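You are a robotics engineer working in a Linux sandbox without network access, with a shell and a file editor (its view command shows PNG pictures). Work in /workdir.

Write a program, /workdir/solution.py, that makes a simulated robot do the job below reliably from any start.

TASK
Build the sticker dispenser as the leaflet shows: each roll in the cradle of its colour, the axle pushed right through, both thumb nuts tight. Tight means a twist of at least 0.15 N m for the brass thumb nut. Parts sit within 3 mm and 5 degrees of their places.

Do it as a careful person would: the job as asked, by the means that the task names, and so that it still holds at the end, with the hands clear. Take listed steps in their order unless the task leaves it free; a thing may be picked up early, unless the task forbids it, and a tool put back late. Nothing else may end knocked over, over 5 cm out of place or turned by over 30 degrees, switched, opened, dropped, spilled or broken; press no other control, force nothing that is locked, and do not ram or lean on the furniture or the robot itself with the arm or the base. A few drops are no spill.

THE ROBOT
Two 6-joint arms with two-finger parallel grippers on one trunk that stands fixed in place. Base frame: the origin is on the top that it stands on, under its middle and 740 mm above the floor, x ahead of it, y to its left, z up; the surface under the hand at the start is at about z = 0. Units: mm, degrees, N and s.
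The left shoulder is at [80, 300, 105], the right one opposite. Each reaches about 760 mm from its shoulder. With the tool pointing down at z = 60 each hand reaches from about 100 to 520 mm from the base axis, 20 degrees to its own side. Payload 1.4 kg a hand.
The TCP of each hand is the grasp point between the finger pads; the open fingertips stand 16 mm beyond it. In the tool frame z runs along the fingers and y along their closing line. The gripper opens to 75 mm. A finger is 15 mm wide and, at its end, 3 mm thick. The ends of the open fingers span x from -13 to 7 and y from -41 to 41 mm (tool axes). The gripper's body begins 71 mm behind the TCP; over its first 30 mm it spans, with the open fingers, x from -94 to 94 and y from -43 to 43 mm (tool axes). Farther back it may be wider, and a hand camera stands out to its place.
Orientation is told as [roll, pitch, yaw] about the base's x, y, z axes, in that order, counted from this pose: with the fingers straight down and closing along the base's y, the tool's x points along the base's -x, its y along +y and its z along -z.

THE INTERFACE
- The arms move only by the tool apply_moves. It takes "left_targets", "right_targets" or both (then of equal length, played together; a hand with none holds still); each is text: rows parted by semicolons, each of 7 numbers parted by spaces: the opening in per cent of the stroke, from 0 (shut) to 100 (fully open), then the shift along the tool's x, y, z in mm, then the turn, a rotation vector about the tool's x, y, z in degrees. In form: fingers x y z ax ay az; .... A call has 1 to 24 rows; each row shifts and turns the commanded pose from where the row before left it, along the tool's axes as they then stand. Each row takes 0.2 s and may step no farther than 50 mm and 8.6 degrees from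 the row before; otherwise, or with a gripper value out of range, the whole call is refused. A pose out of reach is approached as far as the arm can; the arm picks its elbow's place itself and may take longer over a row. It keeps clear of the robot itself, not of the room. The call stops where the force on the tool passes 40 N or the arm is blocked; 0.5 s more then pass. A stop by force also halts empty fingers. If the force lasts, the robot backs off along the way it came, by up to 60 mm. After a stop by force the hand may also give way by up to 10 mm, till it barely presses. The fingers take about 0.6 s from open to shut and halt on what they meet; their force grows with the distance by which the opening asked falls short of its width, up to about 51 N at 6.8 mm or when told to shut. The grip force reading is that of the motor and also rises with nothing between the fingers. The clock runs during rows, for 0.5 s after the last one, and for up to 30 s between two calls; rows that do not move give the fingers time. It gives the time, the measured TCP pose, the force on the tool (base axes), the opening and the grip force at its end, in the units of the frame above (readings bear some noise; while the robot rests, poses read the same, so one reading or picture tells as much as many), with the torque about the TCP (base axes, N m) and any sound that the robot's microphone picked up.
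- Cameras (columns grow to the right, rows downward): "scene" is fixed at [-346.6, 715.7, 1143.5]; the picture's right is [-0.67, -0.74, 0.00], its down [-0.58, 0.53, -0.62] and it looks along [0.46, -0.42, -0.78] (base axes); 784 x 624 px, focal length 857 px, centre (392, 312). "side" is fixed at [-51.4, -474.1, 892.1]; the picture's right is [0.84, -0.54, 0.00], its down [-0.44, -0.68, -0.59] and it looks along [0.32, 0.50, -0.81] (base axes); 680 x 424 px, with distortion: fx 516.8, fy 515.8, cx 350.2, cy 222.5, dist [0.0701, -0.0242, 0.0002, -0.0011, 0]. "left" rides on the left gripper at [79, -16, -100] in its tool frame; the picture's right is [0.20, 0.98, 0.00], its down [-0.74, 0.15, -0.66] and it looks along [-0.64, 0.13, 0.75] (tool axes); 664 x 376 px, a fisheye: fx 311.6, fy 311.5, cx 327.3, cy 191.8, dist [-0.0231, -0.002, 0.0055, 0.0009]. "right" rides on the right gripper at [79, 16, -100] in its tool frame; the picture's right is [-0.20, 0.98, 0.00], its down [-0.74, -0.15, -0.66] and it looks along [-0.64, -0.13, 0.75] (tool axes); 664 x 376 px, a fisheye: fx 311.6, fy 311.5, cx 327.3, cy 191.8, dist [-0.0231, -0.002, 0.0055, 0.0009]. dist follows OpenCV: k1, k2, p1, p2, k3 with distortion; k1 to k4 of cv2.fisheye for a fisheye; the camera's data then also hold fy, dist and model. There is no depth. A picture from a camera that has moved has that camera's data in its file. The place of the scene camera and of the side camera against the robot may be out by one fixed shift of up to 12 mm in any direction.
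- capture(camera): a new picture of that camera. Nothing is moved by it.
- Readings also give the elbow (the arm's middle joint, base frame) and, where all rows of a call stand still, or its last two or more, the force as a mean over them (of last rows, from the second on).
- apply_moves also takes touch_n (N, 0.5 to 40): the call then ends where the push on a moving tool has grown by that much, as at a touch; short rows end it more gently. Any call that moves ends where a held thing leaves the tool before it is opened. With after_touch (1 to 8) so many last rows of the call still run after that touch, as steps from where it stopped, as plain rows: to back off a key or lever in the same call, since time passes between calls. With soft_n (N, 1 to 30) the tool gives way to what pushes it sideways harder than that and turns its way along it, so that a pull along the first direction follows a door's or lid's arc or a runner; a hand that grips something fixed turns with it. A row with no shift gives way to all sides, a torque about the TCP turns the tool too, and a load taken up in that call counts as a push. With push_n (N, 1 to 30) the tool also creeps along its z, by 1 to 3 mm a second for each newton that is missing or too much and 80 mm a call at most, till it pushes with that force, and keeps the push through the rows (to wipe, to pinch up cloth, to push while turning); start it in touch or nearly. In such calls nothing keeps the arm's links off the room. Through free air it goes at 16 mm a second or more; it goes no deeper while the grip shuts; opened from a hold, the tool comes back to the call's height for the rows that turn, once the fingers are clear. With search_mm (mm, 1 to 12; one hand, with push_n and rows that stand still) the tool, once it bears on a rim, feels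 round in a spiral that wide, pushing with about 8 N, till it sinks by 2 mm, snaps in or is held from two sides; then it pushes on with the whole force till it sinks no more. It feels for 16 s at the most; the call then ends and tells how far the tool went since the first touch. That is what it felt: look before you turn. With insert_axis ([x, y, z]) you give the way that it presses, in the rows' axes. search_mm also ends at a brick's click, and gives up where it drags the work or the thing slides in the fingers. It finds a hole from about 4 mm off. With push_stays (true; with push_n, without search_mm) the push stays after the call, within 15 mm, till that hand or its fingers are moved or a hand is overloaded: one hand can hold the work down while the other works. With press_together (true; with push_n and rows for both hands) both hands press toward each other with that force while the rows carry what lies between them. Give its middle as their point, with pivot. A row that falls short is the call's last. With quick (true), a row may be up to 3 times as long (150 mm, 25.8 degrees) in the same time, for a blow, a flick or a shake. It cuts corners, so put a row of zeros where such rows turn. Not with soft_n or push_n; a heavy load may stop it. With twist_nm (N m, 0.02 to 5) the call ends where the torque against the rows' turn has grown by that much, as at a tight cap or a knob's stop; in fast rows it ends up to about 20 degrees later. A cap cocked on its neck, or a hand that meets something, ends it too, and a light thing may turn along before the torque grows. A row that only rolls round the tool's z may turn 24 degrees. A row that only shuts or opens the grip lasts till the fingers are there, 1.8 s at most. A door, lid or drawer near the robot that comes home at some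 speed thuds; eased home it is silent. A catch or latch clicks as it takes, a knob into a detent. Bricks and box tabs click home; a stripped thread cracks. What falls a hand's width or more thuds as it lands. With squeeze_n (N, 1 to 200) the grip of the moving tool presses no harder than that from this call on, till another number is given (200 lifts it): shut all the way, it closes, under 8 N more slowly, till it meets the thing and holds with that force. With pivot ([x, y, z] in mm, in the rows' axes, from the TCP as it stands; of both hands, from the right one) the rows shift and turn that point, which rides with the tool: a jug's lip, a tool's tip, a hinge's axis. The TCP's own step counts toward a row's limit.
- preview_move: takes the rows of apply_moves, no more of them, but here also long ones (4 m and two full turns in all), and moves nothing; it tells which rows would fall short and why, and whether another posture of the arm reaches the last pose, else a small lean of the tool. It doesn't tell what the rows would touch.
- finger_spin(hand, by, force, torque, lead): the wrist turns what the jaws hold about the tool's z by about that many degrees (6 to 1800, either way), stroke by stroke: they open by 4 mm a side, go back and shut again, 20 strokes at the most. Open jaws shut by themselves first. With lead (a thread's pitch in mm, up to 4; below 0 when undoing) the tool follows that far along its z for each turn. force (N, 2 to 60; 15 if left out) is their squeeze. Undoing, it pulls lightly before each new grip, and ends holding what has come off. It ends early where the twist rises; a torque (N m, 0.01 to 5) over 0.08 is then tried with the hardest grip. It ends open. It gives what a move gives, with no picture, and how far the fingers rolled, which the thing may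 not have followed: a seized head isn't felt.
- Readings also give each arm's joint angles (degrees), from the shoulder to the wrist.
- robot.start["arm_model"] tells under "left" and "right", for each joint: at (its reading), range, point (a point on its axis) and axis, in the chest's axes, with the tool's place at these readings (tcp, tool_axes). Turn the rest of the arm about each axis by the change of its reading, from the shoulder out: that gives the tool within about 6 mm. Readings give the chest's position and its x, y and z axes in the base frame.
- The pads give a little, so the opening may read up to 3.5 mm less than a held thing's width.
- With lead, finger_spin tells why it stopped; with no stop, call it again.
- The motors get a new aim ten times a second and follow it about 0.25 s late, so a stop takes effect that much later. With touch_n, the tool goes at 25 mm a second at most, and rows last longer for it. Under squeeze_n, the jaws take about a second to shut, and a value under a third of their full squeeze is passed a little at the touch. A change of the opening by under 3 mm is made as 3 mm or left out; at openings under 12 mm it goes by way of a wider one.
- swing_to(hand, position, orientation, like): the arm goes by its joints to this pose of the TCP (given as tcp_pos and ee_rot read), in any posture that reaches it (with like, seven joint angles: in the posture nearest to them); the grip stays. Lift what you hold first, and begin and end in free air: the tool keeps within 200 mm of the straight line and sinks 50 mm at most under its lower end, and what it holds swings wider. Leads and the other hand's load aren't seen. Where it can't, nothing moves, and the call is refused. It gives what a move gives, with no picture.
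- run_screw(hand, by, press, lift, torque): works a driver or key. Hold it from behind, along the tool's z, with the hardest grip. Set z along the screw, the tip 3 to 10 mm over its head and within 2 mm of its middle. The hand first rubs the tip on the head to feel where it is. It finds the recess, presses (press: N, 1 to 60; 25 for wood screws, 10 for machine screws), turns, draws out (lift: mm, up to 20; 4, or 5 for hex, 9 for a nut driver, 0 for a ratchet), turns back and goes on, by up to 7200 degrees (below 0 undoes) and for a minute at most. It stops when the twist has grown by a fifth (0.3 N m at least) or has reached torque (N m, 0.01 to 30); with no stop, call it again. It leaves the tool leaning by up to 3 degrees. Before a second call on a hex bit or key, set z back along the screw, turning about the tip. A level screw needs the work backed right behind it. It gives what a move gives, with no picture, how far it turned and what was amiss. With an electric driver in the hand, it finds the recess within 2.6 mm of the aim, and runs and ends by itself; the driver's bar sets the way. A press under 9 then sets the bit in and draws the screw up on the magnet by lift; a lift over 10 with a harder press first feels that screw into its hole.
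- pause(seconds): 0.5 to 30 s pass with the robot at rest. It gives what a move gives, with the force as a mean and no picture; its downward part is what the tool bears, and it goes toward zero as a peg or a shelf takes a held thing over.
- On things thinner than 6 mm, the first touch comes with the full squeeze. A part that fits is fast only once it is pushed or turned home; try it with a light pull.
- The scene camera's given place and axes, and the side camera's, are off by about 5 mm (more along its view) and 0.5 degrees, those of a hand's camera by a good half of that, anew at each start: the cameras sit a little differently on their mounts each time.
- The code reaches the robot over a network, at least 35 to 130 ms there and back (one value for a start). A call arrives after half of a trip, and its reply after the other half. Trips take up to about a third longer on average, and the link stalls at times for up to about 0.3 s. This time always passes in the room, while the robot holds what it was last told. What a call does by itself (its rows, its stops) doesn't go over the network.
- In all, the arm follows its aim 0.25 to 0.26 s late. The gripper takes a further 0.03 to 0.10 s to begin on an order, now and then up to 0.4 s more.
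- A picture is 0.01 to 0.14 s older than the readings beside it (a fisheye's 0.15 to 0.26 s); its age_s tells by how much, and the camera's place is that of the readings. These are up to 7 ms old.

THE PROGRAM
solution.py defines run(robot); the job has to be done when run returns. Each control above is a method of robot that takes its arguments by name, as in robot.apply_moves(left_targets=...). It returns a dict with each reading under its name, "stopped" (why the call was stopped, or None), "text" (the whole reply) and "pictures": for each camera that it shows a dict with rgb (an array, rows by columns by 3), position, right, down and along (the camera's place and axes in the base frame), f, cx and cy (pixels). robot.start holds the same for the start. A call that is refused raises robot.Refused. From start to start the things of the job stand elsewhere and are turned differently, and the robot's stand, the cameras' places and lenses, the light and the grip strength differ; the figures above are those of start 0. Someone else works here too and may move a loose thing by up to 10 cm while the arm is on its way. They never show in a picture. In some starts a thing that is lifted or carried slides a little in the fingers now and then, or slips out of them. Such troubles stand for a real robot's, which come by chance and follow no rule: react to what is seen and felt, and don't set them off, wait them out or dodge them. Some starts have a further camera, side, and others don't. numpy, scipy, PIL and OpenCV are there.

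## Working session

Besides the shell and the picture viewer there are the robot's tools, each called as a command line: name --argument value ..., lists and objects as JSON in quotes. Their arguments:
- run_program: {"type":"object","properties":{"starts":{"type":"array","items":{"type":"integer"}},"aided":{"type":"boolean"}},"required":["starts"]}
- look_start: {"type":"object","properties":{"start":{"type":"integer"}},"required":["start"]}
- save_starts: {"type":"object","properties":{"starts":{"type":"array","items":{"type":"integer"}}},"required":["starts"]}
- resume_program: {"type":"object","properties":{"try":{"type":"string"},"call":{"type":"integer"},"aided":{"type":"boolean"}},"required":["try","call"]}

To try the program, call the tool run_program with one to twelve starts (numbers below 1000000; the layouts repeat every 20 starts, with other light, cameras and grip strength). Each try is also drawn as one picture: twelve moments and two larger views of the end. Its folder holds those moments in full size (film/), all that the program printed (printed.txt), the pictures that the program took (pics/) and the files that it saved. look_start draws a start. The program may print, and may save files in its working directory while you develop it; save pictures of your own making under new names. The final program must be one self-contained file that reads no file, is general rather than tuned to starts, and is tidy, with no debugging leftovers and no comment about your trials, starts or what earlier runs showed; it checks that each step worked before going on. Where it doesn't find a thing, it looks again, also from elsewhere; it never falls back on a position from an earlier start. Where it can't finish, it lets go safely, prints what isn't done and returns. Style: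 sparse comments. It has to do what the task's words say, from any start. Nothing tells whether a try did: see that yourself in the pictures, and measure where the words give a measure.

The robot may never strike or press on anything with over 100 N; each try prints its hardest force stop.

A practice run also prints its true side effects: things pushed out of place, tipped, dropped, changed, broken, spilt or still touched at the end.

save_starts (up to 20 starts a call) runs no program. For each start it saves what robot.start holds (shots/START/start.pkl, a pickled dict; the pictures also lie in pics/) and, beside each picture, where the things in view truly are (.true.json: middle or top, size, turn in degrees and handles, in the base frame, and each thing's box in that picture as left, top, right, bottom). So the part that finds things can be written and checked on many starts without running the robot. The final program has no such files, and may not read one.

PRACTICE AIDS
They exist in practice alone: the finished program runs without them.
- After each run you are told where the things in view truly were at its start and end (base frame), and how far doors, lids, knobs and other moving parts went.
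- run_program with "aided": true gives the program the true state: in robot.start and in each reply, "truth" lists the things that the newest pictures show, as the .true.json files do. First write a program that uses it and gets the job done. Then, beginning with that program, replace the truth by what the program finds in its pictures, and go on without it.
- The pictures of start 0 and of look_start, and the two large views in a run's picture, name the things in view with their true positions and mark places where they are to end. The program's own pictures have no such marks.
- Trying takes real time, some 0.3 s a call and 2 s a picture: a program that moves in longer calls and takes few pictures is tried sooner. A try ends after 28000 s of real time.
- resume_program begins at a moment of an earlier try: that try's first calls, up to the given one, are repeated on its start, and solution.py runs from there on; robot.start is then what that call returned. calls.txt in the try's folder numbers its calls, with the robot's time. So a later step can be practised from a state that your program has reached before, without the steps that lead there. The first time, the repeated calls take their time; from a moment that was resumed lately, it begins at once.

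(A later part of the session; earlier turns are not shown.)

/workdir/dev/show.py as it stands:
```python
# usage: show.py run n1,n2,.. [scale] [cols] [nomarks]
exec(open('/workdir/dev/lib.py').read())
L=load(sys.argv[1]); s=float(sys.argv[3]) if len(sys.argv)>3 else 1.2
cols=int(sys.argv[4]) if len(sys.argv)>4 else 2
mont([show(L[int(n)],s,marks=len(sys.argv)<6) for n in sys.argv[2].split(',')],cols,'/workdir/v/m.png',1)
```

run_program --starts '[121,122,126,127,129,130,131,135,148,154,160,163]'

```text
start 121: the program ran to its end; ended at 1533 s after 838 calls; force stops 0; side effects: none; picture: runs/034_start121/film.png
truly, at the start (base frame, mm): divider plate middle [390.0, 490.0, 36.0], turned 0.0 degrees; divider plate middle [390.0, 451.0, 36.0], turned 0.0 degrees; divider plate middle [390.0, 412.0, 36.0], turned 0.0 degrees; divider plate middle [390.0, 373.0, 36.0], turned 0.0 degrees; divider plate middle [390.0, 334.0, 36.0], turned 0.0 degrees; divider plate middle [390.0, 295.0, 36.0], turned 0.0 degrees; divider plate middle [390.0, 256.0, 36.0], turned 0.0 degrees; purple sticker roll middle [482.0, -213.0, 40.0], turned -4.0 degrees; yellow sticker roll middle [315.0, -135.0, 40.0], turned -90.0 degrees; green sticker roll middle [474.0, -317.0, 40.0], turned -177.0 degrees; blue sticker roll middle [366.0, -76.0, 40.0], turned 85.0 degrees; red sticker roll middle [315.0, -305.0, 40.0], turned -90.0 degrees; orange sticker roll middle [322.0, -250.0, 40.0], turned -122.0 degrees; steel axle middle [460.0, 80.0, 28.0], turned -90.0 degrees; peel bar middle [250.0, 375.0, 27.0], turned -90.0 degrees; brass thumb nut middle [230.0, -180.0, 18.0], turned -90.0 degrees
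truly, at the end (base frame, mm): divider plate middle [331.0, 179.0, 46.0], turned 0.0 degrees; divider plate middle [331.0, 146.0, 46.0], turned 0.0 degrees; divider plate middle [330.0, 113.0, 46.0], turned 0.0 degrees; divider plate middle [330.0, 80.0, 46.0], turned 0.0 degrees; divider plate middle [330.0, 47.0, 46.0], turned 0.0 degrees; divider plate middle [329.0, 14.0, 46.0], turned 0.0 degrees; divider plate middle [329.0, -19.0, 46.0], turned 0.0 degrees; purple sticker roll middle [330.0, 163.0, 58.0], turned 90.0 degrees; yellow sticker roll middle [330.0, 131.0, 58.0], turned -90.0 degrees; green sticker roll middle [330.0, 96.0, 58.0], turned -90.0 degrees; blue sticker roll middle [331.0, 65.0, 58.0], turned 90.0 degrees; red sticker roll middle [329.0, 32.0, 58.0], turned -90.0 degrees; orange sticker roll middle [330.0, -3.0, 58.0], turned -90.0 degrees; steel axle middle [330.0, 80.0, 57.0], turned -91.0 degrees; peel bar middle [268.0, 81.0, 40.0], turned 90.0 degrees; brass thumb nut middle [268.0, 195.0, 49.0], turned 116.0 degrees

start 122: the program ran to its end; ended at 1544 s after 894 calls; force stops 0; side effects: none; picture: runs/034_start122/film.png
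truly, at the start (base frame, mm): divider plate middle [390.0, 440.0, 36.0], turned 0.0 degrees; divider plate middle [390.0, 401.0, 36.0], turned 0.0 degrees; divider plate middle [390.0, 362.0, 36.0], turned 0.0 degrees; divider plate middle [390.0, 323.0, 36.0], turned 0.0 degrees; divider plate middle [390.0, 284.0, 36.0], turned 0.0 degrees; divider plate middle [390.0, 245.0, 36.0], turned 0.0 degrees; divider plate middle [390.0, 206.0, 36.0], turned 0.0 degrees; purple sticker roll middle [412.0, -309.0, 40.0], turned 112.0 degrees; yellow sticker roll middle [332.0, -156.0, 40.0], turned -176.0 degrees; green sticker roll middle [425.0, -355.0, 40.0], turned -90.0 degrees; blue sticker roll middle [380.0, -171.0, 40.0], turned 178.0 degrees; red sticker roll middle [352.0, -401.0, 40.0], turned 64.0 degrees; orange sticker roll middle [347.0, -295.0, 40.0], turned -25.0 degrees; steel axle middle [460.0, 30.0, 28.0], turned -90.0 degrees; peel bar middle [250.0, 325.0, 27.0], turned -90.0 degrees; brass thumb nut middle [230.0, -230.0, 18.0], turned -90.0 degrees
truly, at the end (base frame, mm): divider plate middle [330.0, 129.0, 46.0], turned 0.0 degrees; divider plate middle [330.0, 96.0, 46.0], turned -1.0 degrees; divider plate middle [330.0, 63.0, 46.0], turned 0.0 degrees; divider plate middle [329.0, 30.0, 46.0], turned 0.0 degrees; divider plate middle [329.0, -3.0, 46.0], turned -1.0 degrees; divider plate middle [328.0, -36.0, 46.0], turned 0.0 degrees; divider plate middle [328.0, -69.0, 46.0], turned 0.0 degrees; purple sticker roll middle [329.0, 112.0, 58.0], turned -90.0 degrees; yellow sticker roll middle [330.0, 79.0, 58.0], turned -90.0 degrees; green sticker roll middle [330.0, 46.0, 58.0], turned -90.0 degrees; blue sticker roll middle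 [330.0, 14.0, 58.0], turned -89.0 degrees; red sticker roll middle [330.0, -19.0, 58.0], turned 91.0 degrees; orange sticker roll middle [329.0, -54.0, 58.0], turned 90.0 degrees; steel axle middle [329.0, 30.0, 57.0], turned -91.0 degrees; peel bar middle [267.0, 31.0, 40.0], turned 90.0 degrees; brass thumb nut middle [266.0, -84.0, 49.0], turned -36.0 degrees

start 126: the program ran to its end; ended at 975 s after 583 calls; force stops 0; side effects: none; picture: runs/034_start126/film.png
truly, at the start (base frame, mm): divider plate middle [390.0, 390.0, 36.0], turned 0.0 degrees; divider plate middle [390.0, 351.0, 36.0], turned 0.0 degrees; divider plate middle [390.0, 312.0, 36.0], turned 0.0 degrees; divider plate middle [390.0, 273.0, 36.0], turned 0.0 degrees; divider plate middle [390.0, 234.0, 36.0], turned 0.0 degrees; divider plate middle [390.0, 195.0, 36.0], turned 0.0 degrees; divider plate middle [390.0, 156.0, 36.0], turned 0.0 degrees; purple sticker roll middle [461.0, -348.0, 40.0], turned 33.0 degrees; yellow sticker roll middle [315.0, -235.0, 40.0], turned -90.0 degrees; green sticker roll middle [437.0, -435.0, 40.0], turned -146.0 degrees; blue sticker roll middle [481.0, -231.0, 40.0], turned 104.0 degrees; red sticker roll middle [311.0, -435.0, 40.0], turned -138.0 degrees; orange sticker roll middle [296.0, -365.0, 40.0], turned 80.0 degrees; steel axle middle [460.0, -20.0, 28.0], turned -90.0 degrees; peel bar middle [250.0, 275.0, 27.0], turned -90.0 degrees; brass thumb nut middle [246.0, -281.0, 18.0], turned 36.0 degrees
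truly, at the end (base frame, mm): divider plate middle [330.0, 79.0, 46.0], turned 0.0 degrees; divider plate middle [330.0, 46.0, 46.0], turned 0.0 degrees; divider plate middle [330.0, 13.0, 46.0], turned 0.0 degrees; divider plate middle [330.0, -20.0, 46.0], turned 0.0 degrees; divider plate middle [330.0, -53.0, 46.0], turned 0.0 degrees; divider plate middle [329.0, -86.0, 46.0], turned 0.0 degrees; divider plate middle [330.0, -119.0, 46.0], turned 0.0 degrees; purple sticker roll middle [329.0, 64.0, 58.0], turned 90.0 degrees; yellow sticker roll middle [330.0, 31.0, 58.0], turned -90.0 degrees; green sticker roll middle [330.0, -3.0, 58.0], turned -90.0 degrees; blue sticker roll middle [329.0, -35.0, 58.0], turned -90.0 degrees; red sticker roll middle [329.0, -70.0, 58.0], turned -90.0 degrees; orange sticker roll middle [329.0, -103.0, 58.0], turned -90.0 degrees; steel axle middle [329.0, -20.0, 57.0], turned -90.0 degrees; peel bar middle [268.0, -20.0, 41.0], turned -90.0 degrees; brass thumb nut middle [268.0, 94.0, 49.0], turned 76.0 degrees

start 127: the program ran to its end; ended at 1845 s after 1024 calls; force stops 0; side effects: none; picture: runs/034_start127/film.png
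truly, at the start (base frame, mm): divider plate middle [390.0, 440.0, 36.0], turned 0.0 degrees; divider plate middle [390.0, 401.0, 36.0], turned 0.0 degrees; divider plate middle [390.0, 362.0, 36.0], turned 0.0 degrees; divider plate middle [390.0, 323.0, 36.0], turned 0.0 degrees; divider plate middle [390.0, 284.0, 36.0], turned 0.0 degrees; divider plate middle [390.0, 245.0, 36.0], turned 0.0 degrees; divider plate middle [390.0, 206.0, 36.0], turned 0.0 degrees; purple sticker roll middle [461.0, -246.0, 40.0], turned 71.0 degrees; yellow sticker roll middle [313.0, -163.0, 40.0], turned -2.0 degrees; green sticker roll middle [403.0, -382.0, 40.0], turned 101.0 degrees; blue sticker roll middle [475.0, -155.0, 40.0], turned 79.0 degrees; red sticker roll middle [312.0, -380.0, 40.0], turned 47.0 degrees; orange sticker roll middle [271.0, -300.0, 40.0], turned -29.0 degrees; steel axle middle [460.0, 30.0, 28.0], turned -90.0 degrees; peel bar middle [250.0, 325.0, 27.0], turned -90.0 degrees; brass thumb nut middle [230.0, -230.0, 18.0], turned -90.0 degrees
truly, at the end (base frame, mm): divider plate middle [331.0, 129.0, 46.0], turned 0.0 degrees; divider plate middle [330.0, 96.0, 46.0], turned 0.0 degrees; divider plate middle [329.0, 63.0, 46.0], turned 0.0 degrees; divider plate middle [330.0, 30.0, 46.0], turned 0.0 degrees; divider plate middle [329.0, -3.0, 46.0], turned 0.0 degrees; divider plate middle [329.0, -36.0, 46.0], turned 0.0 degrees; divider plate middle [329.0, -69.0, 46.0], turned 0.0 degrees; purple sticker roll middle [330.0, 114.0, 58.0], turned 88.0 degrees; yellow sticker roll middle [329.0, 81.0, 58.0], turned 90.0 degrees; green sticker roll middle [330.0, 48.0, 58.0], turned -90.0 degrees; blue sticker roll middle [330.0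, 16.0, 58.0], turned 90.0 degrees; red sticker roll middle [330.0, -18.0, 58.0], turned 90.0 degrees; orange sticker roll middle [329.0, -51.0, 58.0], turned 91.0 degrees; steel axle middle [329.0, 30.0, 57.0], turned -91.0 degrees; peel bar middle [267.0, 32.0, 40.0], turned 90.0 degrees; brass thumb nut middle [267.0, -83.0, 49.0], turned -58.0 degrees

start 129: the program ran to its end; ended at 1619 s after 900 calls; force stops 0; side effects: none; picture: runs/034_start129/film.png
truly, at the start (base frame, mm): divider plate middle [390.0, 440.0, 36.0], turned 0.0 degrees; divider plate middle [390.0, 401.0, 36.0], turned 0.0 degrees; divider plate middle [390.0, 362.0, 36.0], turned 0.0 degrees; divider plate middle [390.0, 323.0, 36.0], turned 0.0 degrees; divider plate middle [390.0, 284.0, 36.0], turned 0.0 degrees; divider plate middle [390.0, 245.0, 36.0], turned 0.0 degrees; divider plate middle [390.0, 206.0, 36.0], turned 0.0 degrees; purple sticker roll middle [552.0, -290.0, 28.0], turned 73.0 degrees; yellow sticker roll middle [314.0, -145.0, 40.0], turned 119.0 degrees; green sticker roll middle [398.0, -386.0, 40.0], turned -101.0 degrees; blue sticker roll middle [480.0, -182.0, 40.0], turned 23.0 degrees; red sticker roll middle [352.0, -328.0, 40.0], turned -79.0 degrees; orange sticker roll middle [315.0, -270.0, 40.0], turned -90.0 degrees; steel axle middle [460.0, 30.0, 28.0], turned -90.0 degrees; peel bar middle [250.0, 325.0, 27.0], turned -90.0 degrees; brass thumb nut middle [230.0, -230.0, 18.0], turned -90.0 degrees
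truly, at the end (base frame, mm): divider plate middle [331.0, 130.0, 46.0], turned 0.0 degrees; divider plate middle [330.0, 96.0, 46.0], turned 0.0 degrees; divider plate middle [330.0, 63.0, 46.0], turned 0.0 degrees; divider plate middle [330.0, 30.0, 46.0], turned 0.0 degrees; divider plate middle [329.0, -3.0, 46.0], turned 0.0 degrees; divider plate middle [329.0, -35.0, 46.0], turned 0.0 degrees; divider plate middle [329.0, -69.0, 46.0], turned 0.0 degrees; purple sticker roll middle [329.0, 114.0, 58.0], turned 90.0 degrees; yellow sticker roll middle [329.0, 79.0, 58.0], turned 90.0 degrees; green sticker roll middle [331.0, 48.0, 58.0], turned -90.0 degrees; blue sticker roll middle [329.0, 15.0, 58.0], turned 90.0 degrees; red sticker roll middle [329.0, -18.0, 58.0], turned 90.0 degrees; orange sticker roll middle [329.0, -52.0, 58.0], turned -90.0 degrees; steel axle middle [329.0, 30.0, 57.0], turned -91.0 degrees; peel bar middle [267.0, 32.0, 40.0], turned 90.0 degrees; brass thumb nut middle [268.0, 145.0, 49.0], turned -33.0 degrees

start 130: the program ran to its end; ended at 1830 s after 1001 calls; force stops 0; side effects: none; picture: runs/034_start130/film.png
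truly, at the start (base frame, mm): divider plate middle [390.0, 440.0, 36.0], turned 0.0 degrees; divider plate middle [390.0, 401.0, 36.0], turned 0.0 degrees; divider plate middle [390.0, 362.0, 36.0], turned 0.0 degrees; divider plate middle [390.0, 323.0, 36.0], turned 0.0 degrees; divider plate middle [390.0, 284.0, 36.0], turned 0.0 degrees; divider plate middle [390.0, 245.0, 36.0], turned 0.0 degrees; divider plate middle [390.0, 206.0, 36.0], turned 0.0 degrees; purple sticker roll middle [398.0, -313.0, 40.0], turned -72.0 degrees; yellow sticker roll middle [301.0, -148.0, 40.0], turned -79.0 degrees; green sticker roll middle [479.0, -334.0, 40.0], turned 60.0 degrees; blue sticker roll middle [442.0, -160.0, 40.0], turned 93.0 degrees; red sticker roll middle [332.0, -389.0, 40.0], turned 14.0 degrees; orange sticker roll middle [315.0, -270.0, 40.0], turned -90.0 degrees; steel axle middle [460.0, 30.0, 28.0], turned -90.0 degrees; peel bar middle [250.0, 325.0, 27.0], turned -90.0 degrees; brass thumb nut middle [230.0, -230.0, 18.0], turned -90.0 degrees
truly, at the end (base frame, mm): divider plate middle [330.0, 129.0, 46.0], turned 0.0 degrees; divider plate middle [330.0, 96.0, 46.0], turned 0.0 degrees; divider plate middle [329.0, 63.0, 46.0], turned 0.0 degrees; divider plate middle [329.0, 30.0, 46.0], turned 0.0 degrees; divider plate middle [329.0, -3.0, 46.0], turned 0.0 degrees; divider plate middle [328.0, -36.0, 46.0], turned 0.0 degrees; divider plate middle [329.0, -69.0, 46.0], turned -1.0 degrees; purple sticker roll middle [329.0, 113.0, 58.0], turned 90.0 degrees; yellow sticker roll middle [329.0, 81.0, 58.0], turned -90.0 degrees; green sticker roll middle [329.0, 47.0, 58.0], turned 90.0 degrees; blue sticker roll middle [329.0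, 13.0, 58.0], turned 90.0 degrees; red sticker roll middle [330.0, -19.0, 58.0], turned 90.0 degrees; orange sticker roll middle [328.0, -52.0, 58.0], turned -90.0 degrees; steel axle middle [330.0, 30.0, 57.0], turned -91.0 degrees; peel bar middle [267.0, 32.0, 40.0], turned 90.0 degrees; brass thumb nut middle [267.0, -83.0, 49.0], turned -100.0 degrees

start 131: the program ran to its end; ended at 1571 s after 891 calls; force stops 0; side effects: none; picture: runs/034_start131/film.png
truly, at the start (base frame, mm): divider plate middle [390.0, 440.0, 36.0], turned 0.0 degrees; divider plate middle [390.0, 401.0, 36.0], turned 0.0 degrees; divider plate middle [390.0, 362.0, 36.0], turned 0.0 degrees; divider plate middle [390.0, 323.0, 36.0], turned 0.0 degrees; divider plate middle [390.0, 284.0, 36.0], turned 0.0 degrees; divider plate middle [390.0, 245.0, 36.0], turned 0.0 degrees; divider plate middle [390.0, 206.0, 36.0], turned 0.0 degrees; purple sticker roll middle [425.0, -270.0, 40.0], turned -90.0 degrees; yellow sticker roll middle [315.0, -185.0, 40.0], turned -90.0 degrees; green sticker roll middle [483.0, -330.0, 40.0], turned -39.0 degrees; blue sticker roll middle [407.0, -142.0, 40.0], turned -9.0 degrees; red sticker roll middle [343.0, -380.0, 40.0], turned -52.0 degrees; orange sticker roll middle [361.0, -298.0, 40.0], turned 163.0 degrees; steel axle middle [460.0, 30.0, 28.0], turned -90.0 degrees; peel bar middle [250.0, 325.0, 27.0], turned -90.0 degrees; brass thumb nut middle [230.0, -230.0, 18.0], turned -90.0 degrees
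truly, at the end (base frame, mm): divider plate middle [330.0, 129.0, 46.0], turned 0.0 degrees; divider plate middle [330.0, 96.0, 46.0], turned 0.0 degrees; divider plate middle [329.0, 63.0, 46.0], turned 0.0 degrees; divider plate middle [330.0, 30.0, 46.0], turned 0.0 degrees; divider plate middle [330.0, -3.0, 46.0], turned 0.0 degrees; divider plate middle [329.0, -36.0, 46.0], turned 0.0 degrees; divider plate middle [329.0, -69.0, 46.0], turned 0.0 degrees; purple sticker roll middle [330.0, 113.0, 58.0], turned 90.0 degrees; yellow sticker roll middle [330.0, 81.0, 58.0], turned -90.0 degrees; green sticker roll middle [329.0, 48.0, 58.0], turned 90.0 degrees; blue sticker roll middle [330.0, 15.0, 58.0], turned 90.0 degrees; red sticker roll middle [329.0, -19.0, 58.0], turned 90.0 degrees; orange sticker roll middle [329.0, -51.0, 58.0], turned -90.0 degrees; steel axle middle [329.0, 30.0, 57.0], turned -90.0 degrees; peel bar middle [267.0, 32.0, 40.0], turned 90.0 degrees; brass thumb nut middle [268.0, 145.0, 49.0], turned -76.0 degrees

start 135: the program ran to its end; ended at 1544 s after 899 calls; force stops 0; side effects: none; picture: runs/034_start135/film.png
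truly, at the start (base frame, mm): divider plate middle [340.0, 440.0, 36.0], turned 0.0 degrees; divider plate middle [340.0, 401.0, 36.0], turned 0.0 degrees; divider plate middle [340.0, 362.0, 36.0], turned 0.0 degrees; divider plate middle [340.0, 323.0, 36.0], turned 0.0 degrees; divider plate middle [340.0, 284.0, 36.0], turned 0.0 degrees; divider plate middle [340.0, 245.0, 36.0], turned 0.0 degrees; divider plate middle [340.0, 206.0, 36.0], turned 0.0 degrees; purple sticker roll middle [396.0, -245.0, 40.0], turned -90.0 degrees; yellow sticker roll middle [265.0, -185.0, 40.0], turned -90.0 degrees; green sticker roll middle [338.0, -376.0, 40.0], turned 6.0 degrees; blue sticker roll middle [369.0, -133.0, 40.0], turned -75.0 degrees; red sticker roll middle [262.0, -375.0, 40.0], turned 137.0 degrees; orange sticker roll middle [283.0, -305.0, 40.0], turned -136.0 degrees; steel axle middle [410.0, 30.0, 28.0], turned -90.0 degrees; peel bar middle [200.0, 325.0, 27.0], turned -90.0 degrees; brass thumb nut middle [125.0, -227.0, 6.0], turned 174.0 degrees
truly, at the end (base frame, mm): divider plate middle [280.0, 129.0, 46.0], turned 0.0 degrees; divider plate middle [280.0, 97.0, 46.0], turned 0.0 degrees; divider plate middle [280.0, 63.0, 46.0], turned 0.0 degrees; divider plate middle [280.0, 30.0, 46.0], turned 0.0 degrees; divider plate middle [280.0, -3.0, 46.0], turned 0.0 degrees; divider plate middle [280.0, -36.0, 46.0], turned 0.0 degrees; divider plate middle [280.0, -69.0, 46.0], turned 0.0 degrees; purple sticker roll middle [279.0, 114.0, 58.0], turned -90.0 degrees; yellow sticker roll middle [280.0, 81.0, 58.0], turned -90.0 degrees; green sticker roll middle [280.0, 46.0, 58.0], turned 90.0 degrees; blue sticker roll middle [279.0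, 14.0, 58.0], turned -90.0 degrees; red sticker roll middle [279.0, -19.0, 58.0], turned -90.0 degrees; orange sticker roll middle [279.0, -53.0, 58.0], turned -90.0 degrees; steel axle middle [280.0, 30.0, 57.0], turned -90.0 degrees; peel bar middle [218.0, 31.0, 40.0], turned 90.0 degrees; brass thumb nut middle [218.0, -84.0, 49.0], turned -119.0 degrees

start 148: the program ran to its end; ended at 1641 s after 962 calls; force stops 0; side effects: none; picture: runs/034_start148/film.png
truly, at the start (base frame, mm): divider plate middle [390.0, 590.0, 36.0], turned 0.0 degrees; divider plate middle [390.0, 551.0, 36.0], turned 0.0 degrees; divider plate middle [390.0, 512.0, 36.0], turned 0.0 degrees; divider plate middle [390.0, 473.0, 36.0], turned 0.0 degrees; divider plate middle [390.0, 434.0, 36.0], turned 0.0 degrees; divider plate middle [390.0, 395.0, 36.0], turned 0.0 degrees; divider plate middle [390.0, 356.0, 36.0], turned 0.0 degrees; purple sticker roll middle [464.0, -102.0, 40.0], turned 63.0 degrees; yellow sticker roll middle [353.0, -20.0, 40.0], turned -173.0 degrees; green sticker roll middle [447.0, -167.0, 40.0], turned 57.0 degrees; blue sticker roll middle [481.0, 2.0, 40.0], turned -101.0 degrees; red sticker roll middle [315.0, -205.0, 40.0], turned -90.0 degrees; orange sticker roll middle [315.0, -120.0, 40.0], turned -90.0 degrees; steel axle middle [460.0, 180.0, 28.0], turned -90.0 degrees; peel bar middle [250.0, 475.0, 27.0], turned -90.0 degrees; brass thumb nut middle [230.0, -80.0, 18.0], turned -90.0 degrees
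truly, at the end (base frame, mm): divider plate middle [330.0, 279.0, 46.0], turned 0.0 degrees; divider plate middle [330.0, 247.0, 46.0], turned 0.0 degrees; divider plate middle [330.0, 213.0, 46.0], turned 0.0 degrees; divider plate middle [330.0, 180.0, 46.0], turned 0.0 degrees; divider plate middle [330.0, 147.0, 46.0], turned 0.0 degrees; divider plate middle [329.0, 114.0, 46.0], turned 0.0 degrees; divider plate middle [329.0, 81.0, 46.0], turned 0.0 degrees; purple sticker roll middle [329.0, 264.0, 58.0], turned 90.0 degrees; yellow sticker roll middle [329.0, 230.0, 58.0], turned 90.0 degrees; green sticker roll middle [329.0, 197.0, 58.0], turned -90.0 degrees; blue sticker roll middle [331.0, 165.0, 58.0], turned -90.0 degrees; red sticker roll middle [329.0, 131.0, 58.0], turned -90.0 degrees; orange sticker roll middle [329.0, 97.0, 58.0], turned -90.0 degrees; steel axle middle [330.0, 179.0, 57.0], turned -90.0 degrees; peel bar middle [267.0, 181.0, 40.0], turned 90.0 degrees; brass thumb nut middle [268.0, 67.0, 49.0], turned -67.0 degrees

start 154: the program ran to its end; ended at 1850 s after 1046 calls; force stops 0; side effects: none; picture: runs/034_start154/film.png
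truly, at the start (base frame, mm): divider plate middle [390.0, 440.0, 36.0], turned 0.0 degrees; divider plate middle [390.0, 401.0, 36.0], turned 0.0 degrees; divider plate middle [390.0, 362.0, 36.0], turned 0.0 degrees; divider plate middle [390.0, 323.0, 36.0], turned 0.0 degrees; divider plate middle [390.0, 284.0, 36.0], turned 0.0 degrees; divider plate middle [390.0, 245.0, 36.0], turned 0.0 degrees; divider plate middle [390.0, 206.0, 36.0], turned 0.0 degrees; purple sticker roll middle [425.0, -270.0, 40.0], turned -90.0 degrees; yellow sticker roll middle [326.0, -145.0, 40.0], turned -142.0 degrees; green sticker roll middle [434.0, -411.0, 40.0], turned 6.0 degrees; blue sticker roll middle [429.0, -161.0, 40.0], turned 97.0 degrees; red sticker roll middle [326.0, -394.0, 40.0], turned 37.0 degrees; orange sticker roll middle [315.0, -270.0, 40.0], turned -90.0 degrees; steel axle middle [460.0, 30.0, 28.0], turned -90.0 degrees; peel bar middle [250.0, 325.0, 27.0], turned -90.0 degrees; brass thumb nut middle [230.0, -230.0, 18.0], turned -90.0 degrees
truly, at the end (base frame, mm): divider plate middle [331.0, 129.0, 46.0], turned 0.0 degrees; divider plate middle [330.0, 96.0, 46.0], turned 0.0 degrees; divider plate middle [330.0, 64.0, 46.0], turned 0.0 degrees; divider plate middle [330.0, 30.0, 46.0], turned 0.0 degrees; divider plate middle [329.0, -2.0, 46.0], turned 0.0 degrees; divider plate middle [329.0, -36.0, 46.0], turned 0.0 degrees; divider plate middle [329.0, -69.0, 46.0], turned 0.0 degrees; purple sticker roll middle [329.0, 114.0, 58.0], turned -90.0 degrees; yellow sticker roll middle [330.0, 80.0, 58.0], turned -92.0 degrees; green sticker roll middle [329.0, 47.0, 58.0], turned -90.0 degrees; blue sticker roll middle [329.0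, 14.0, 58.0], turned 90.0 degrees; red sticker roll middle [330.0, -19.0, 58.0], turned 90.0 degrees; orange sticker roll middle [329.0, -53.0, 58.0], turned -90.0 degrees; steel axle middle [330.0, 30.0, 57.0], turned -91.0 degrees; peel bar middle [267.0, 31.0, 40.0], turned 90.0 degrees; brass thumb nut middle [268.0, 145.0, 49.0], turned -89.0 degrees

start 160: the program ran to its end; ended at 736 s after 419 calls; force stops 0; side effects: none; picture: runs/034_start160/film.png
truly, at the start (base frame, mm): divider plate middle [340.0, 490.0, 36.0], turned 0.0 degrees; divider plate middle [340.0, 451.0, 36.0], turned 0.0 degrees; divider plate middle [340.0, 412.0, 36.0], turned 0.0 degrees; divider plate middle [340.0, 373.0, 36.0], turned 0.0 degrees; divider plate middle [340.0, 334.0, 36.0], turned 0.0 degrees; divider plate middle [340.0, 295.0, 36.0], turned 0.0 degrees; divider plate middle [340.0, 256.0, 36.0], turned 0.0 degrees; purple sticker roll middle [425.0, -251.0, 40.0], turned 125.0 degrees; yellow sticker roll middle [265.0, -135.0, 40.0], turned -90.0 degrees; green sticker roll middle [404.0, -335.0, 40.0], turned -107.0 degrees; blue sticker roll middle [373.0, -80.0, 40.0], turned -58.0 degrees; red sticker roll middle [215.0, -297.0, 40.0], turned 93.0 degrees; orange sticker roll middle [203.0, -204.0, 40.0], turned 23.0 degrees; steel axle middle [410.0, 80.0, 28.0], turned -90.0 degrees; peel bar middle [200.0, 375.0, 27.0], turned -90.0 degrees; brass thumb nut middle [147.0, -176.0, 18.0], turned -84.0 degrees
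truly, at the end (base frame, mm): divider plate middle [280.0, 180.0, 46.0], turned 0.0 degrees; divider plate middle [280.0, 147.0, 46.0], turned 0.0 degrees; divider plate middle [280.0, 113.0, 46.0], turned 0.0 degrees; divider plate middle [280.0, 81.0, 46.0], turned 0.0 degrees; divider plate middle [280.0, 50.0, 46.0], turned 0.0 degrees; divider plate middle [280.0, 17.0, 46.0], turned 0.0 degrees; divider plate middle [280.0, -19.0, 46.0], turned 0.0 degrees; purple sticker roll middle [279.0, 164.0, 58.0], turned -90.0 degrees; yellow sticker roll middle [279.0, 131.0, 58.0], turned -90.0 degrees; green sticker roll middle [279.0, 97.0, 58.0], turned -90.0 degrees; blue sticker roll middle [279.0, 68.0, 58.0], turned 90.0 degrees; red sticker roll middle [279.0, 36.0, 58.0], turned -90.0 degrees; orange sticker roll middle [281.0, 2.0, 58.0], turned 89.0 degrees; steel axle middle [213.0, -20.0, 34.0], turned -18.0 degrees; peel bar middle [200.0, 375.0, 27.0], turned -90.0 degrees; brass thumb nut middle [147.0, -176.0, 18.0], turned -84.0 degrees

start 163: the program ran to its end; ended at 1683 s after 994 calls; force stops 0; side effects: none; picture: runs/034_start163/film.png
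truly, at the start (base frame, mm): divider plate middle [340.0, 490.0, 36.0], turned 0.0 degrees; divider plate middle [340.0, 451.0, 36.0], turned 0.0 degrees; divider plate middle [340.0, 412.0, 36.0], turned 0.0 degrees; divider plate middle [340.0, 373.0, 36.0], turned 0.0 degrees; divider plate middle [340.0, 334.0, 36.0], turned 0.0 degrees; divider plate middle [340.0, 295.0, 36.0], turned 0.0 degrees; divider plate middle [340.0, 256.0, 36.0], turned 0.0 degrees; purple sticker roll middle [388.0, -273.0, 40.0], turned -4.0 degrees; yellow sticker roll middle [260.0, -101.0, 40.0], turned 8.0 degrees; green sticker roll middle [398.0, -336.0, 40.0], turned 113.0 degrees; blue sticker roll middle [413.0, -122.0, 40.0], turned -153.0 degrees; red sticker roll middle [308.0, -319.0, 40.0], turned -7.0 degrees; orange sticker roll middle [265.0, -220.0, 40.0], turned -90.0 degrees; steel axle middle [410.0, 80.0, 28.0], turned -90.0 degrees; peel bar middle [200.0, 375.0, 27.0], turned -90.0 degrees; brass thumb nut middle [129.0, -175.0, 11.0], turned -118.0 degrees
truly, at the end (base frame, mm): divider plate middle [281.0, 178.0, 46.0], turned 0.0 degrees; divider plate middle [280.0, 146.0, 46.0], turned 0.0 degrees; divider plate middle [280.0, 113.0, 46.0], turned 0.0 degrees; divider plate middle [280.0, 80.0, 46.0], turned 0.0 degrees; divider plate middle [280.0, 47.0, 46.0], turned 0.0 degrees; divider plate middle [280.0, 14.0, 46.0], turned 0.0 degrees; divider plate middle [280.0, -18.0, 46.0], turned 0.0 degrees; purple sticker roll middle [280.0, 164.0, 58.0], turned 90.0 degrees; yellow sticker roll middle [281.0, 131.0, 58.0], turned -90.0 degrees; green sticker roll middle [280.0, 97.0, 58.0], turned -90.0 degrees; blue sticker roll middle [281.0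, 66.0, 58.0], turned -90.0 degrees; red sticker roll middle [280.0, 32.0, 58.0], turned 90.0 degrees; orange sticker roll middle [279.0, -3.0, 58.0], turned -90.0 degrees; steel axle middle [280.0, 80.0, 57.0], turned -91.0 degrees; peel bar middle [218.0, 80.0, 40.0], turned 90.0 degrees; brass thumb nut middle [218.0, -33.0, 49.0], turned 75.0 degrees
```

```bash
cd /workdir; for s in 121 122 126 127 129 130 131 135 148 154 160 163; do echo "== $s"; grep -E "Trying again|Stopped|built|Not done|BASE SLID|Traceback" runs/034_start$s/printed.txt; grep STRAIN runs/034_start$s/printed.txt | awk '{printf "%s@%s:%s ", $2,$4,$8} END{print ""}'; done
```

```text
== 121
The dispenser is built.
left@49.0:0.31 left@49.1:0.29 left@49.0:0.42 left@49.3:0.34 
== 122
  BASE SLID (array([2.13, 0.85, 0.  , 0.  , 0.  , 0.23]),)
The dispenser is built.
left@49.4:0.27 left@49.3:0.25 left@49.2:0.27 right@49.9:0.27 right@49.0:0.36 
== 126
Trying again: no hand can bring the thumb nut 2 to its place.
Trying again: no hand can bring the thumb nut 2 to its place.
Trying again: no hand can bring the thumb nut 2 to its place.
Trying again: no hand can bring the thumb nut 2 to its place.
Trying again: no hand can bring the thumb nut 2 to its place.
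Trying again: no hand can bring the thumb nut 2 to its place.
Trying again: no hand can bring the thumb nut 2 to its place.
Stopped: the thumb nut 2 could not be put in its place.
Not done: thumb nut 2.
left@49.2:0.32 left@49.4:0.35 
== 127
Trying again: the thumb nut 1 slipped out.
Trying again: the thumb nut 1 slipped out.
The dispenser is built.
left@49.3:0.33 left@49.3:0.31 right@49.6:0.30 right@49.9:0.32 
== 129
The dispenser is built.
left@49.3:0.31 left@49.2:0.30 right@49.4:0.39 right@49.6:0.39 
== 130
The dispenser is built.
left@49.1:0.33 left@49.2:0.43 right@50.2:0.35 right@50.1:0.33 
== 131
Trying again: the thumb nut 2 has moved.
Trying again: the thumb nut 2 is not where it was.
The dispenser is built.
left@49.4:0.21 left@49.4:0.38 left@49.3:0.40 right@49.7:0.28 right@49.5:0.25 right@50.2:0.41 
== 135
The dispenser is built.
left@49.1:0.33 left@49.3:0.38 left@49.5:0.30 left@49.3:0.35 
== 148
The dispenser is built.
left@48.9:0.27 left@49.0:0.36 left@49.6:0.34 left@49.5:0.34 
== 154
Trying again: the thumb nut 2 is not where it was.
The dispenser is built.
left@49.4:0.31 left@49.4:0.40 right@50.2:0.39 right@50.0:0.26 right@50.1:0.23 
== 160
Trying again: no hand can bring the axle to its place.
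Trying again: no hand can bring the axle to its place.
Trying again: no hand can bring the axle to its place.
Trying again: no hand can bring the axle to its place.
Trying again: no hand can bring the axle to its place.
Trying again: no hand can bring the axle to its place.
Trying again: no hand can bring the axle to its place.
Stopped: the axle could not be put in its place.
Not done: axle, peel bar, thumb nut 1, thumb nut 2.

== 163
Trying again: the thumb nut 2 has moved.
The dispenser is built.
left@49.1:0.29 left@49.0:0.21 left@49.1:0.24 left@49.2:0.30 left@49.5:0.38 
```

View /workdir/runs/034_start160/film.png

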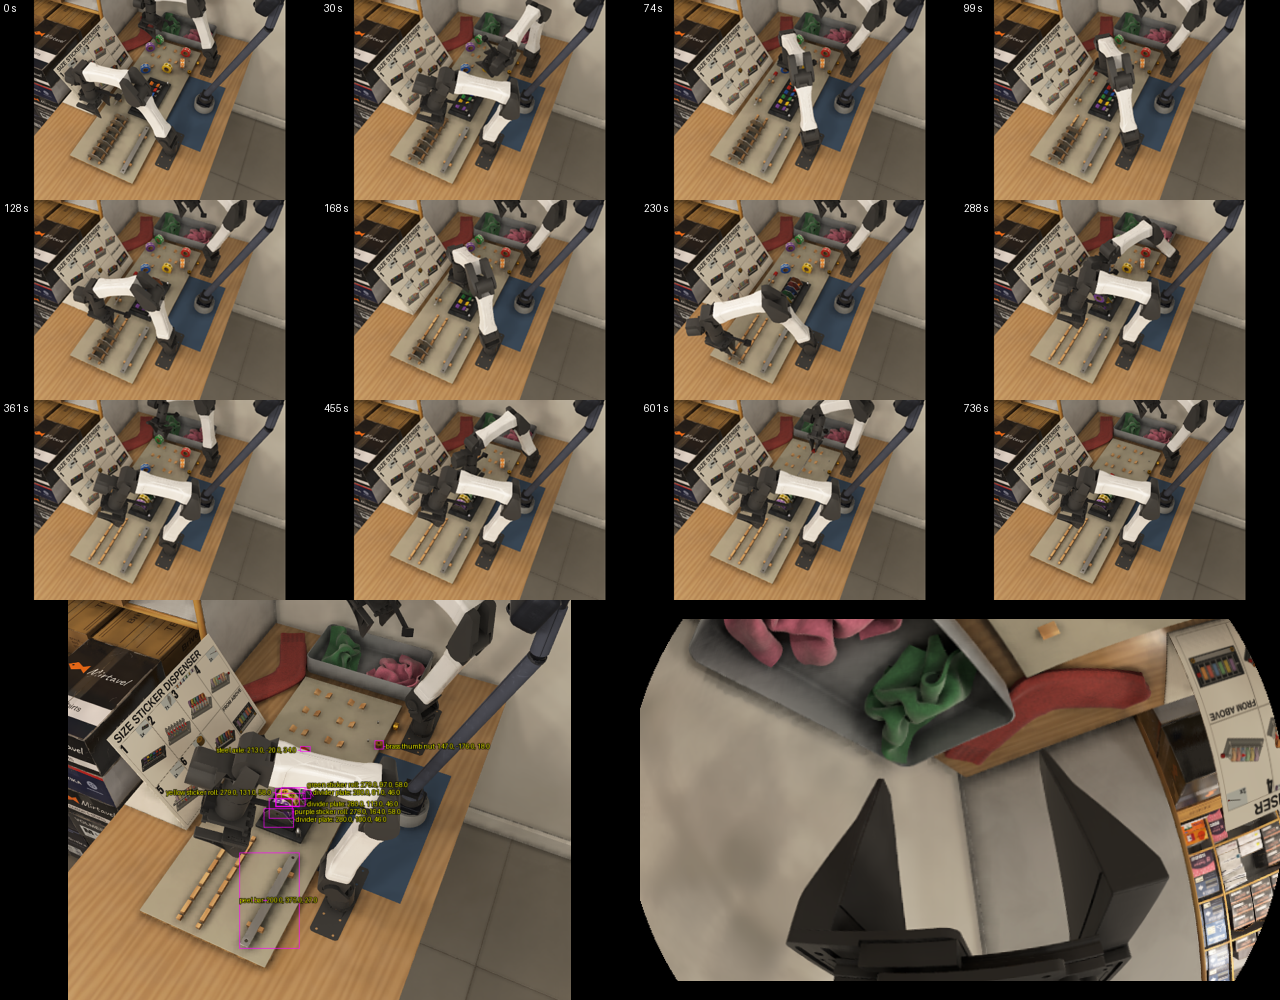

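```bash
cd /workdir; f=runs/034_start160/printed.txt; n=$(grep -n "PLAN axle" $f | head -1 | cut -d: -f1); tail -n +$n $f | grep -v "line err" | cut -c1-170 | head -130
```

```text
PLAN axle right cost 5.1 final w 19.6 z [ 0.    0.5  -0.87] [ 0.    0.5  -0.87] 1.3s
  [522] travel left [ 20. -20.  95.  80.   0.   0.] err [-0.7 -0.3  0.1 -0.   0.1 -0.2]
  [528] travel right [28. 27. 84. 55. 27. 60.] err [-1.2 -1.2  2.  -0.  -0.1  0. ]
[528] pic 77 right kit 0.58/143 [ 0.76 -0.59  0.42  0.11 -0.03 -0.22] 
  refit axle ok 0.45 n152 [130.4   0.7  27.3] off 133.2 mm 0.3 deg
    shake [-2.1 -0.6 -0.4 -0.1  0.4 -0. ] -> [-0.5 -0.5  0.  -0.2  0.   0.1]
    opening 0 -> 19.0 51.2
  [543] travel right [ -3.  -7. 122.  69.  30.  96.] err [ 0.3 -3.6 -1.4 -0.7  0.5 -0.2]
[543] pic 78 right kit 0.73/447 [-0.39  0.2   0.27 -0.08  0.14  0.2 ] 
  held axle 0.71/155 v1 sure at [   1.6 -237.1    5.    -5.9    0.    -0.7] hold [-94.5  -1.9  70.9] chg [5.  5.2 5.1]
[550] pic 79 left kit 0.66/473 [ 0.08  0.03 -0.56  0.12 -0.06 -0.07] 
  watch True
[550] pic 80 right kit 0.69/393 [-0.32 -0.07 -0.21  0.01  0.11  0.02] 
[550] pic 81 left kit 0.68/608 [ 0.07  0.02 -0.12 -0.01 -0.02  0.  ] 
  held axle 0.52/236 v2 sure at [   1.5 -235.9    4.2   -6.1    0.    -0.7] hold [-95.3  -2.2  71.9] chg [-0.8  1.   0.1]
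    shake [-1.7 -3.3 -3.2 -0.8  0.7 -0.1] -> [-0.9 -2.1 -1.5 -0.9  0.2 -0.1]
    shake [-0.9 -2.1 -1.5 -0.9  0.2 -0.1] -> [-0.8 -0.6 -1.4 -0.3  0.2  0.1]
    shake [-0.8 -0.6 -1.4 -0.3  0.2  0.1] -> [ 1.  -0.5  0.6 -0.2 -0.2  0.1]
[564] pic 82 right kit 0.58/322 [ 0.3   0.16  0.24 -0.1  -0.13  0.2 ] 
  LOOSEN ('left', 0.016)
[564] pic 83 left kit 0.65/425 [-0.23 -0.92  0.41 -0.09 -0.04 -0.01] 
  held axle 0.47/216 v2 sure at [   0.5 -231.6   -0.1   -0.4   -0.     0.4] hold [-95.4  -2.2  72.5] chg [-0.1  0.6  0.1]
    shake [ 1.3  0.1  0.6 -0.4 -0.4  0.4] -> [ 0.1 -0.8 -0.7 -0.3 -0.  -0.1]
    shake [ 0.1 -0.8 -0.7 -0.3 -0.  -0.1] -> [-0.9 -0.4 -0.6  0.  -0.   0. ]
    shake [-0.9 -0.4 -0.6  0.  -0.   0. ] -> [-1.4  0.3 -0.2  0.   0.1 -0. ]
[574] pic 84 right kit 0.56/358 [ 0.31  0.19 -0.02 -0.02 -0.05  0.07] 
[574] pic 85 left kit 0.68/511 [-0.14 -0.45  0.18 -0.05 -0.02 -0.03] 
  held axle 0.49/228 v2 sure at [  -1.1 -231.    -0.3   -0.     0.     0.1] hold [-95.5  -2.2  72.7] chg [-0.1  0.2  0.1]
    shake [-1.1  0.7 -0.2 -0.   0.   0. ] -> [-0.9 -0.4 -0.  -0.   0.1  0.1]
    shake [-0.9 -0.4 -0.  -0.   0.1  0.1] -> [ 0.1  0.9 -0.3 -0.   0.  -0.1]
[582] pic 86 right kit 0.56/368 [-0.   -0.15 -0.04  0.   -0.04 -0.  ] 
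[582] pic 87 left kit 0.69/513 [-0.13 -0.33  0.18 -0.06 -0.03 -0.05] 
  held axle 0.51/237 v2 sure at [   0.5 -231.1   -0.8   -0.3   -0.    -0.2] hold [-95.1  -2.4  73. ] chg [0.4 0.3 0.2]
    shake [ 0.2  0.6 -0.3 -0.3  0.  -0.2] -> [-1.9  0.4  0.2  0.1  0.2  0.2]
    shake [-1.9  0.4  0.2  0.1  0.2  0.2] -> [-0.2 -0.1 -0.1 -0.4 -0.2  0. ]
    shake [-0.2 -0.1 -0.1 -0.4 -0.2  0. ] -> [-0.7 -0.4 -0.2 -0.1  0.2 -0. ]
[593] pic 88 right kit 0.56/357 [ 0.14  0.33 -0.07  0.02 -0.06  0.11] 
[593] pic 89 left kit 0.64/473 [-0.1  -0.35  0.12 -0.07 -0.03 -0.05] 
  held axle 0.50/231 v2 sure at [  -0.7 -231.6   -0.4   -0.     0.     0. ] hold [-95.3  -2.4  73.2] chg [-0.2  0.2 -0. ]
  [601] travel left [ 20. -20.  95.  80.   0.   0.] err [-0.5  1.2  0.1  0.4 -0.3 -0.3]
[607] pic 90 right kit 0.65/348 [-0.51 -0.41  0.01  0.08  0.12 -0.12] 
[614] pic 91 right kit 0.59/349 [-0.11 -0.69  0.05 -0.    0.04 -0.15] 
[620] pic 92 right kit 0.62/338 [-0.22 -0.43  0.09  0.07  0.06 -0.16] 
[626] pic 93 right kit 0.62/310 [ 0.15 -0.64  0.19  0.07 -0.03 -0.11] 
[633] pic 94 right kit 0.60/319 [ 0.14 -0.54  0.17  0.07 -0.01 -0.12] 
[639] pic 95 right kit 0.53/266 [ 0.33 -0.6   0.24  0.09 -0.02 -0.17] 
[646] pic 96 right kit 0.58/315 [ 0.12 -0.6   0.05 -0.03 -0.01 -0.14] 
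[653] pic 97 right kit 0.55/341 [ 0.16 -0.5   0.07 -0.    0.02 -0.09] 
[660] pic 98 right kit 0.55/286 [ 0.29 -0.5   0.15  0.06 -0.   -0.08] 
[667] pic 99 right kit 0.57/282 [ 0.61 -0.92  0.06 -0.07 -0.05 -0.14] 
[667] pic 100 right kit 0.53/333 [ 0.02 -0.14  0.15  0.   -0.03  0.02] 
  held axle 0.00/0 v1 UNSURE at [ -4.1 -15.6   0.5  -0.5   0.   -0.3] hold [-95.3  -2.4  73.2] chg [0. 0. 0.]
[671] pic 101 right kit 0.57/283 [ 0.61 -0.76 -0.07 -0.09 -0.05 -0.1 ] 
  held axle 0.03/1 v1 UNSURE at [-2.9 -4.   0.8 -1.   0.  -0.8] hold [-95.3  -2.4  73.2] chg [0. 0. 0.]
[674] pic 102 right kit 0.57/323 [ 0.2  -0.3   0.03 -0.04 -0.   -0.04] 
  held axle 0.03/1 v1 UNSURE at [-2.7 -3.8  0.8 -1.1  0.  -0.8] hold [-95.3  -2.4  73.2] chg [0. 0. 0.]
    opening 32 -> 32.0 0.0
[681] pic 103 right kit 0.46/251 [-0.92  0.85  0.23 -0.02  0.02  0.22] 
  refit axle FAILED 0.00 n0
  [687] travel right [-20. -20.  95.  80.   0.   0.] err [ 0.5 -1.5  0.8 -0.1 -0.3 -0.1]
[693] pic 104 left kit 0.79/611 [-0.15  1.4  -0.14  0.14  0.1   0.21] 
[699] pic 105 left kit 0.71/572 [ 0.17  0.72 -0.79  0.16  0.06  0.15] 
  gauge axle FAILED 0.03/3 [ 0.  0.  0. -0.  0.  0.]
  study axle False 
[708] pic 106 left kit 0.69/746 [-0.43 -0.66 -0.38 -0.    0.02 -0.13] 
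  detect axle 0.55 [106] [ 178.7 -274.     6.9] y [ 0.02  1.   -0.02] z [0.   0.02 1.  ] 6s
  [718] travel left [ 20. -20.  95.  80.   0.   0.] err [-1.4  0.8  0.9  0.1  0.6 -0.2]
[723] pic 107 right kit 0.92/268 [ 0.25 -1.04 -0.61 -0.13  0.06 -0.14] 
[729] pic 108 right kit 0.90/268 [ 0.7  -0.84  0.47 -0.05 -0.   -0.09] 
  study axle True [ 175.93 -283.04    7.12]
Trying again: no hand can bring the axle to its place.
  [736] travel right [-20. -20.  95.  80.   0.   0.] err [ 0.1  0.3 -0.8 -0.1 -0.2 -0.1]
Trying again: no hand can bring the axle to its place.
Trying again: no hand can bring the axle to its place.
Trying again: no hand can bring the axle to its place.
Trying again: no hand can bring the axle to its place.
Trying again: no hand can bring the axle to its place.
Trying again: no hand can bring the axle to its place.
Stopped: the axle could not be put in its place.
Not done: axle, peel bar, thumb nut 1, thumb nut 2.
END 736
kit [274.66  86.19   0.  ]
real 916s cpu 95s pics 108
                                                                                                                                                                          
```

```bash
cd /workdir; f=runs/034_start126/printed.txt; grep -n "nut" $f | cut -c1-170 | head -20; echo ...; tail -n 40 $f | cut -c1-170
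```

```text
17:  detect thumb nut 1 0.84 [3, 4, 5, 6] [ -84.  -260.5   18.4] y [ 0.  1. -0.] z [0. 0. 1.] 0s
18:  detect thumb nut 2 0.80 [3, 4, 5, 6] [-140.7 -322.7    6.6] y [-0.    1.   -0.05] z [0.01 0.05 1.  ] 0s
506:PLAN thumb nut 1 right cost 2.6 final w 22 z [ 0.17  0.04 -0.99] [ 0.04  0.17 -0.98] 0.1s
510:  refit thumb nut 1 ok 0.82 n74 [ -84.4 -261.2   18.4] off 377.2 mm 0.2 deg
516:  held thumb nut 1 1.00/47 v1 sure at [ 0.  -1.8 21.9 -0.7  0.2 -0. ] hold [-2.3  0.  11.4] chg [ 0.  -0.   0.4]
521:  held thumb nut 1 0.98/45 v1 sure at [-0.7  0.2 10.9 -0.3  0.   0. ] hold [-2.2  0.1 11.4] chg [ 0.  -0.   0.1]
524:  held thumb nut 1 0.95/45 v1 sure at [ 0.4 -0.2 11.5 -0.  -0.   0. ] hold [-2.2  0.  11.3] chg [ 0.1 -0.1  0. ]
527:  held thumb nut 1 0.96/45 v1 sure at [-0.4 -0.2  5.8 -0.1  0.1  0. ] hold [-2.2  0.  11.3] chg [ 0.  -0.   0.1]
531:  refit thumb nut 1 ok 0.83 n82 [-62.1 113.6  55.4] off 6.0 mm 0.3 deg
602:Trying again: no hand can bring the thumb nut 2 to its place.
606:Trying again: no hand can bring the thumb nut 2 to its place.
607:Trying again: no hand can bring the thumb nut 2 to its place.
608:Trying again: no hand can bring the thumb nut 2 to its place.
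609:Trying again: no hand can bring the thumb nut 2 to its place.
610:Trying again: no hand can bring the thumb nut 2 to its place.
611:Trying again: no hand can bring the thumb nut 2 to its place.
612:Stopped: the thumb nut 2 could not be put in its place.
613:Not done: thumb nut 2.
...
    opening 0 -> 20.6 57.1
WIND left False z 49.5 0.09
    opening 37 -> 36.6 0.0
[919] pic 138 left kit 0.74/372 [-0.3  -0.23 -0.02  0.01  0.03 -0.09] 
    opening 0 -> 20.6 56.8
WIND left False z 48.9 0.1
    opening 37 -> 36.6 0.0
[938] pic 139 left kit 0.72/367 [-0.28 -0.35  0.09 -0.02  0.01 -0.06] 
    opening 0 -> 20.6 57.2
    REPLY stopped in row 4 (left hand): the torque grew by the amount asked; the commanded pose is now the measured one ['stopped in row 4 (left hand): the torque grew by
WIND left True z 49.8 -0.13
    opening 37 -> 36.6 0.1
[946] pic 140 left kit 0.78/334 [-0.64 -1.14 -0.19 -0.06  0.01 -0.37] 
    shake [-1.6 -1.  -0.1 -0.1  0.1 -0.3] -> [ 0.6  0.5 -0.3  0.   0.1  0.2]
    opening 0 -> 19.7 56.9
STRAIN left z 49.2 idle 0.10 most 0.32 turned 9
    opening 37 -> 36.6 0.0
[956] pic 141 left kit 0.72/347 [-0.36 -0.34  0.06 -0.03  0.03 -0.03] 
    shake [-1.9  0.5 -0.7  0.   0.3 -0. ] -> [-0.8  0.7 -0.7  0.2  0.2  0. ]
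    opening 0 -> 19.8 57.2
STRAIN left z 49.4 idle 0.10 most 0.35 turned 8
    opening 37 -> 36.5 0.0
    line err [-0.1  0.  -0.6 -0.   0.2  0. ] F [0.9, 0.5, -2.5]
[967] pic 142 left kit 0.69/549 [ 0.96  0.36 -0.29 -0.01 -0.09  0.23] 
Trying again: no hand can bring the thumb nut 2 to its place.
    opening 37 -> 36.5 0.1
    line err [-0.8  0.2  0.1  0.1 -0.  -0. ] F [-1.9, 2.2, -2.6]
  [975] travel left [ 20. -20.  95.  80.   0.   0.] err [ 0.5 -0.3 -0.1  0.2 -0.2 -0.1]
Trying again: no hand can bring the thumb nut 2 to its place.
Trying again: no hand can bring the thumb nut 2 to its place.
Trying again: no hand can bring the thumb nut 2 to its place.
Trying again: no hand can bring the thumb nut 2 to its place.
Trying again: no hand can bring the thumb nut 2 to its place.
Trying again: no hand can bring the thumb nut 2 to its place.
Stopped: the thumb nut 2 could not be put in its place.
Not done: thumb nut 2.
END 975
kit [336.16 -16.12   0.  ]
real 1166s cpu 72s pics 142
                                                                                                                                                                          
```

```bash
cd /workdir; export OMP_NUM_THREADS=1; python dev/show.py 034_start160 88,89,90,91,92,93,94,96,100 0.75 3; grep -h "detect thumb nut 2" runs/*_start{6,26,46,66,106}/printed.txt 2>/dev/null | head -5 | cut -c1-120
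```

```text
  detect thumb nut 2 0.84 [3, 4, 5, 6] [-137.7 -318.1   17.6] y [ 0.01  1.   -0.01] z [-0.03  0.01  1.  ] 0s
  detect thumb nut 2 0.76 [211] [ -66.5 -115.3   44.9] y [ 0.66 -0.68  0.31] z [-0.21  0.23  0.95] 1s
  detect thumb nut 2 0.86 [3, 4, 5, 6] [-137.7 -318.1   17.7] y [ 0.    1.   -0.01] z [-0.03  0.01  1.  ] 0s
  detect thumb nut 2 0.78 [3, 4, 5, 6] [-137.7 -318.    17.6] y [-0.  1. -0.] z [-0.02  0.    1.  ] 0s
  detect thumb nut 2 0.74 [3, 4, 5, 6] [-137.8 -318.    17.8] y [0.01 1.   0.01] z [-0.01 -0.01  1.  ] 0s
```

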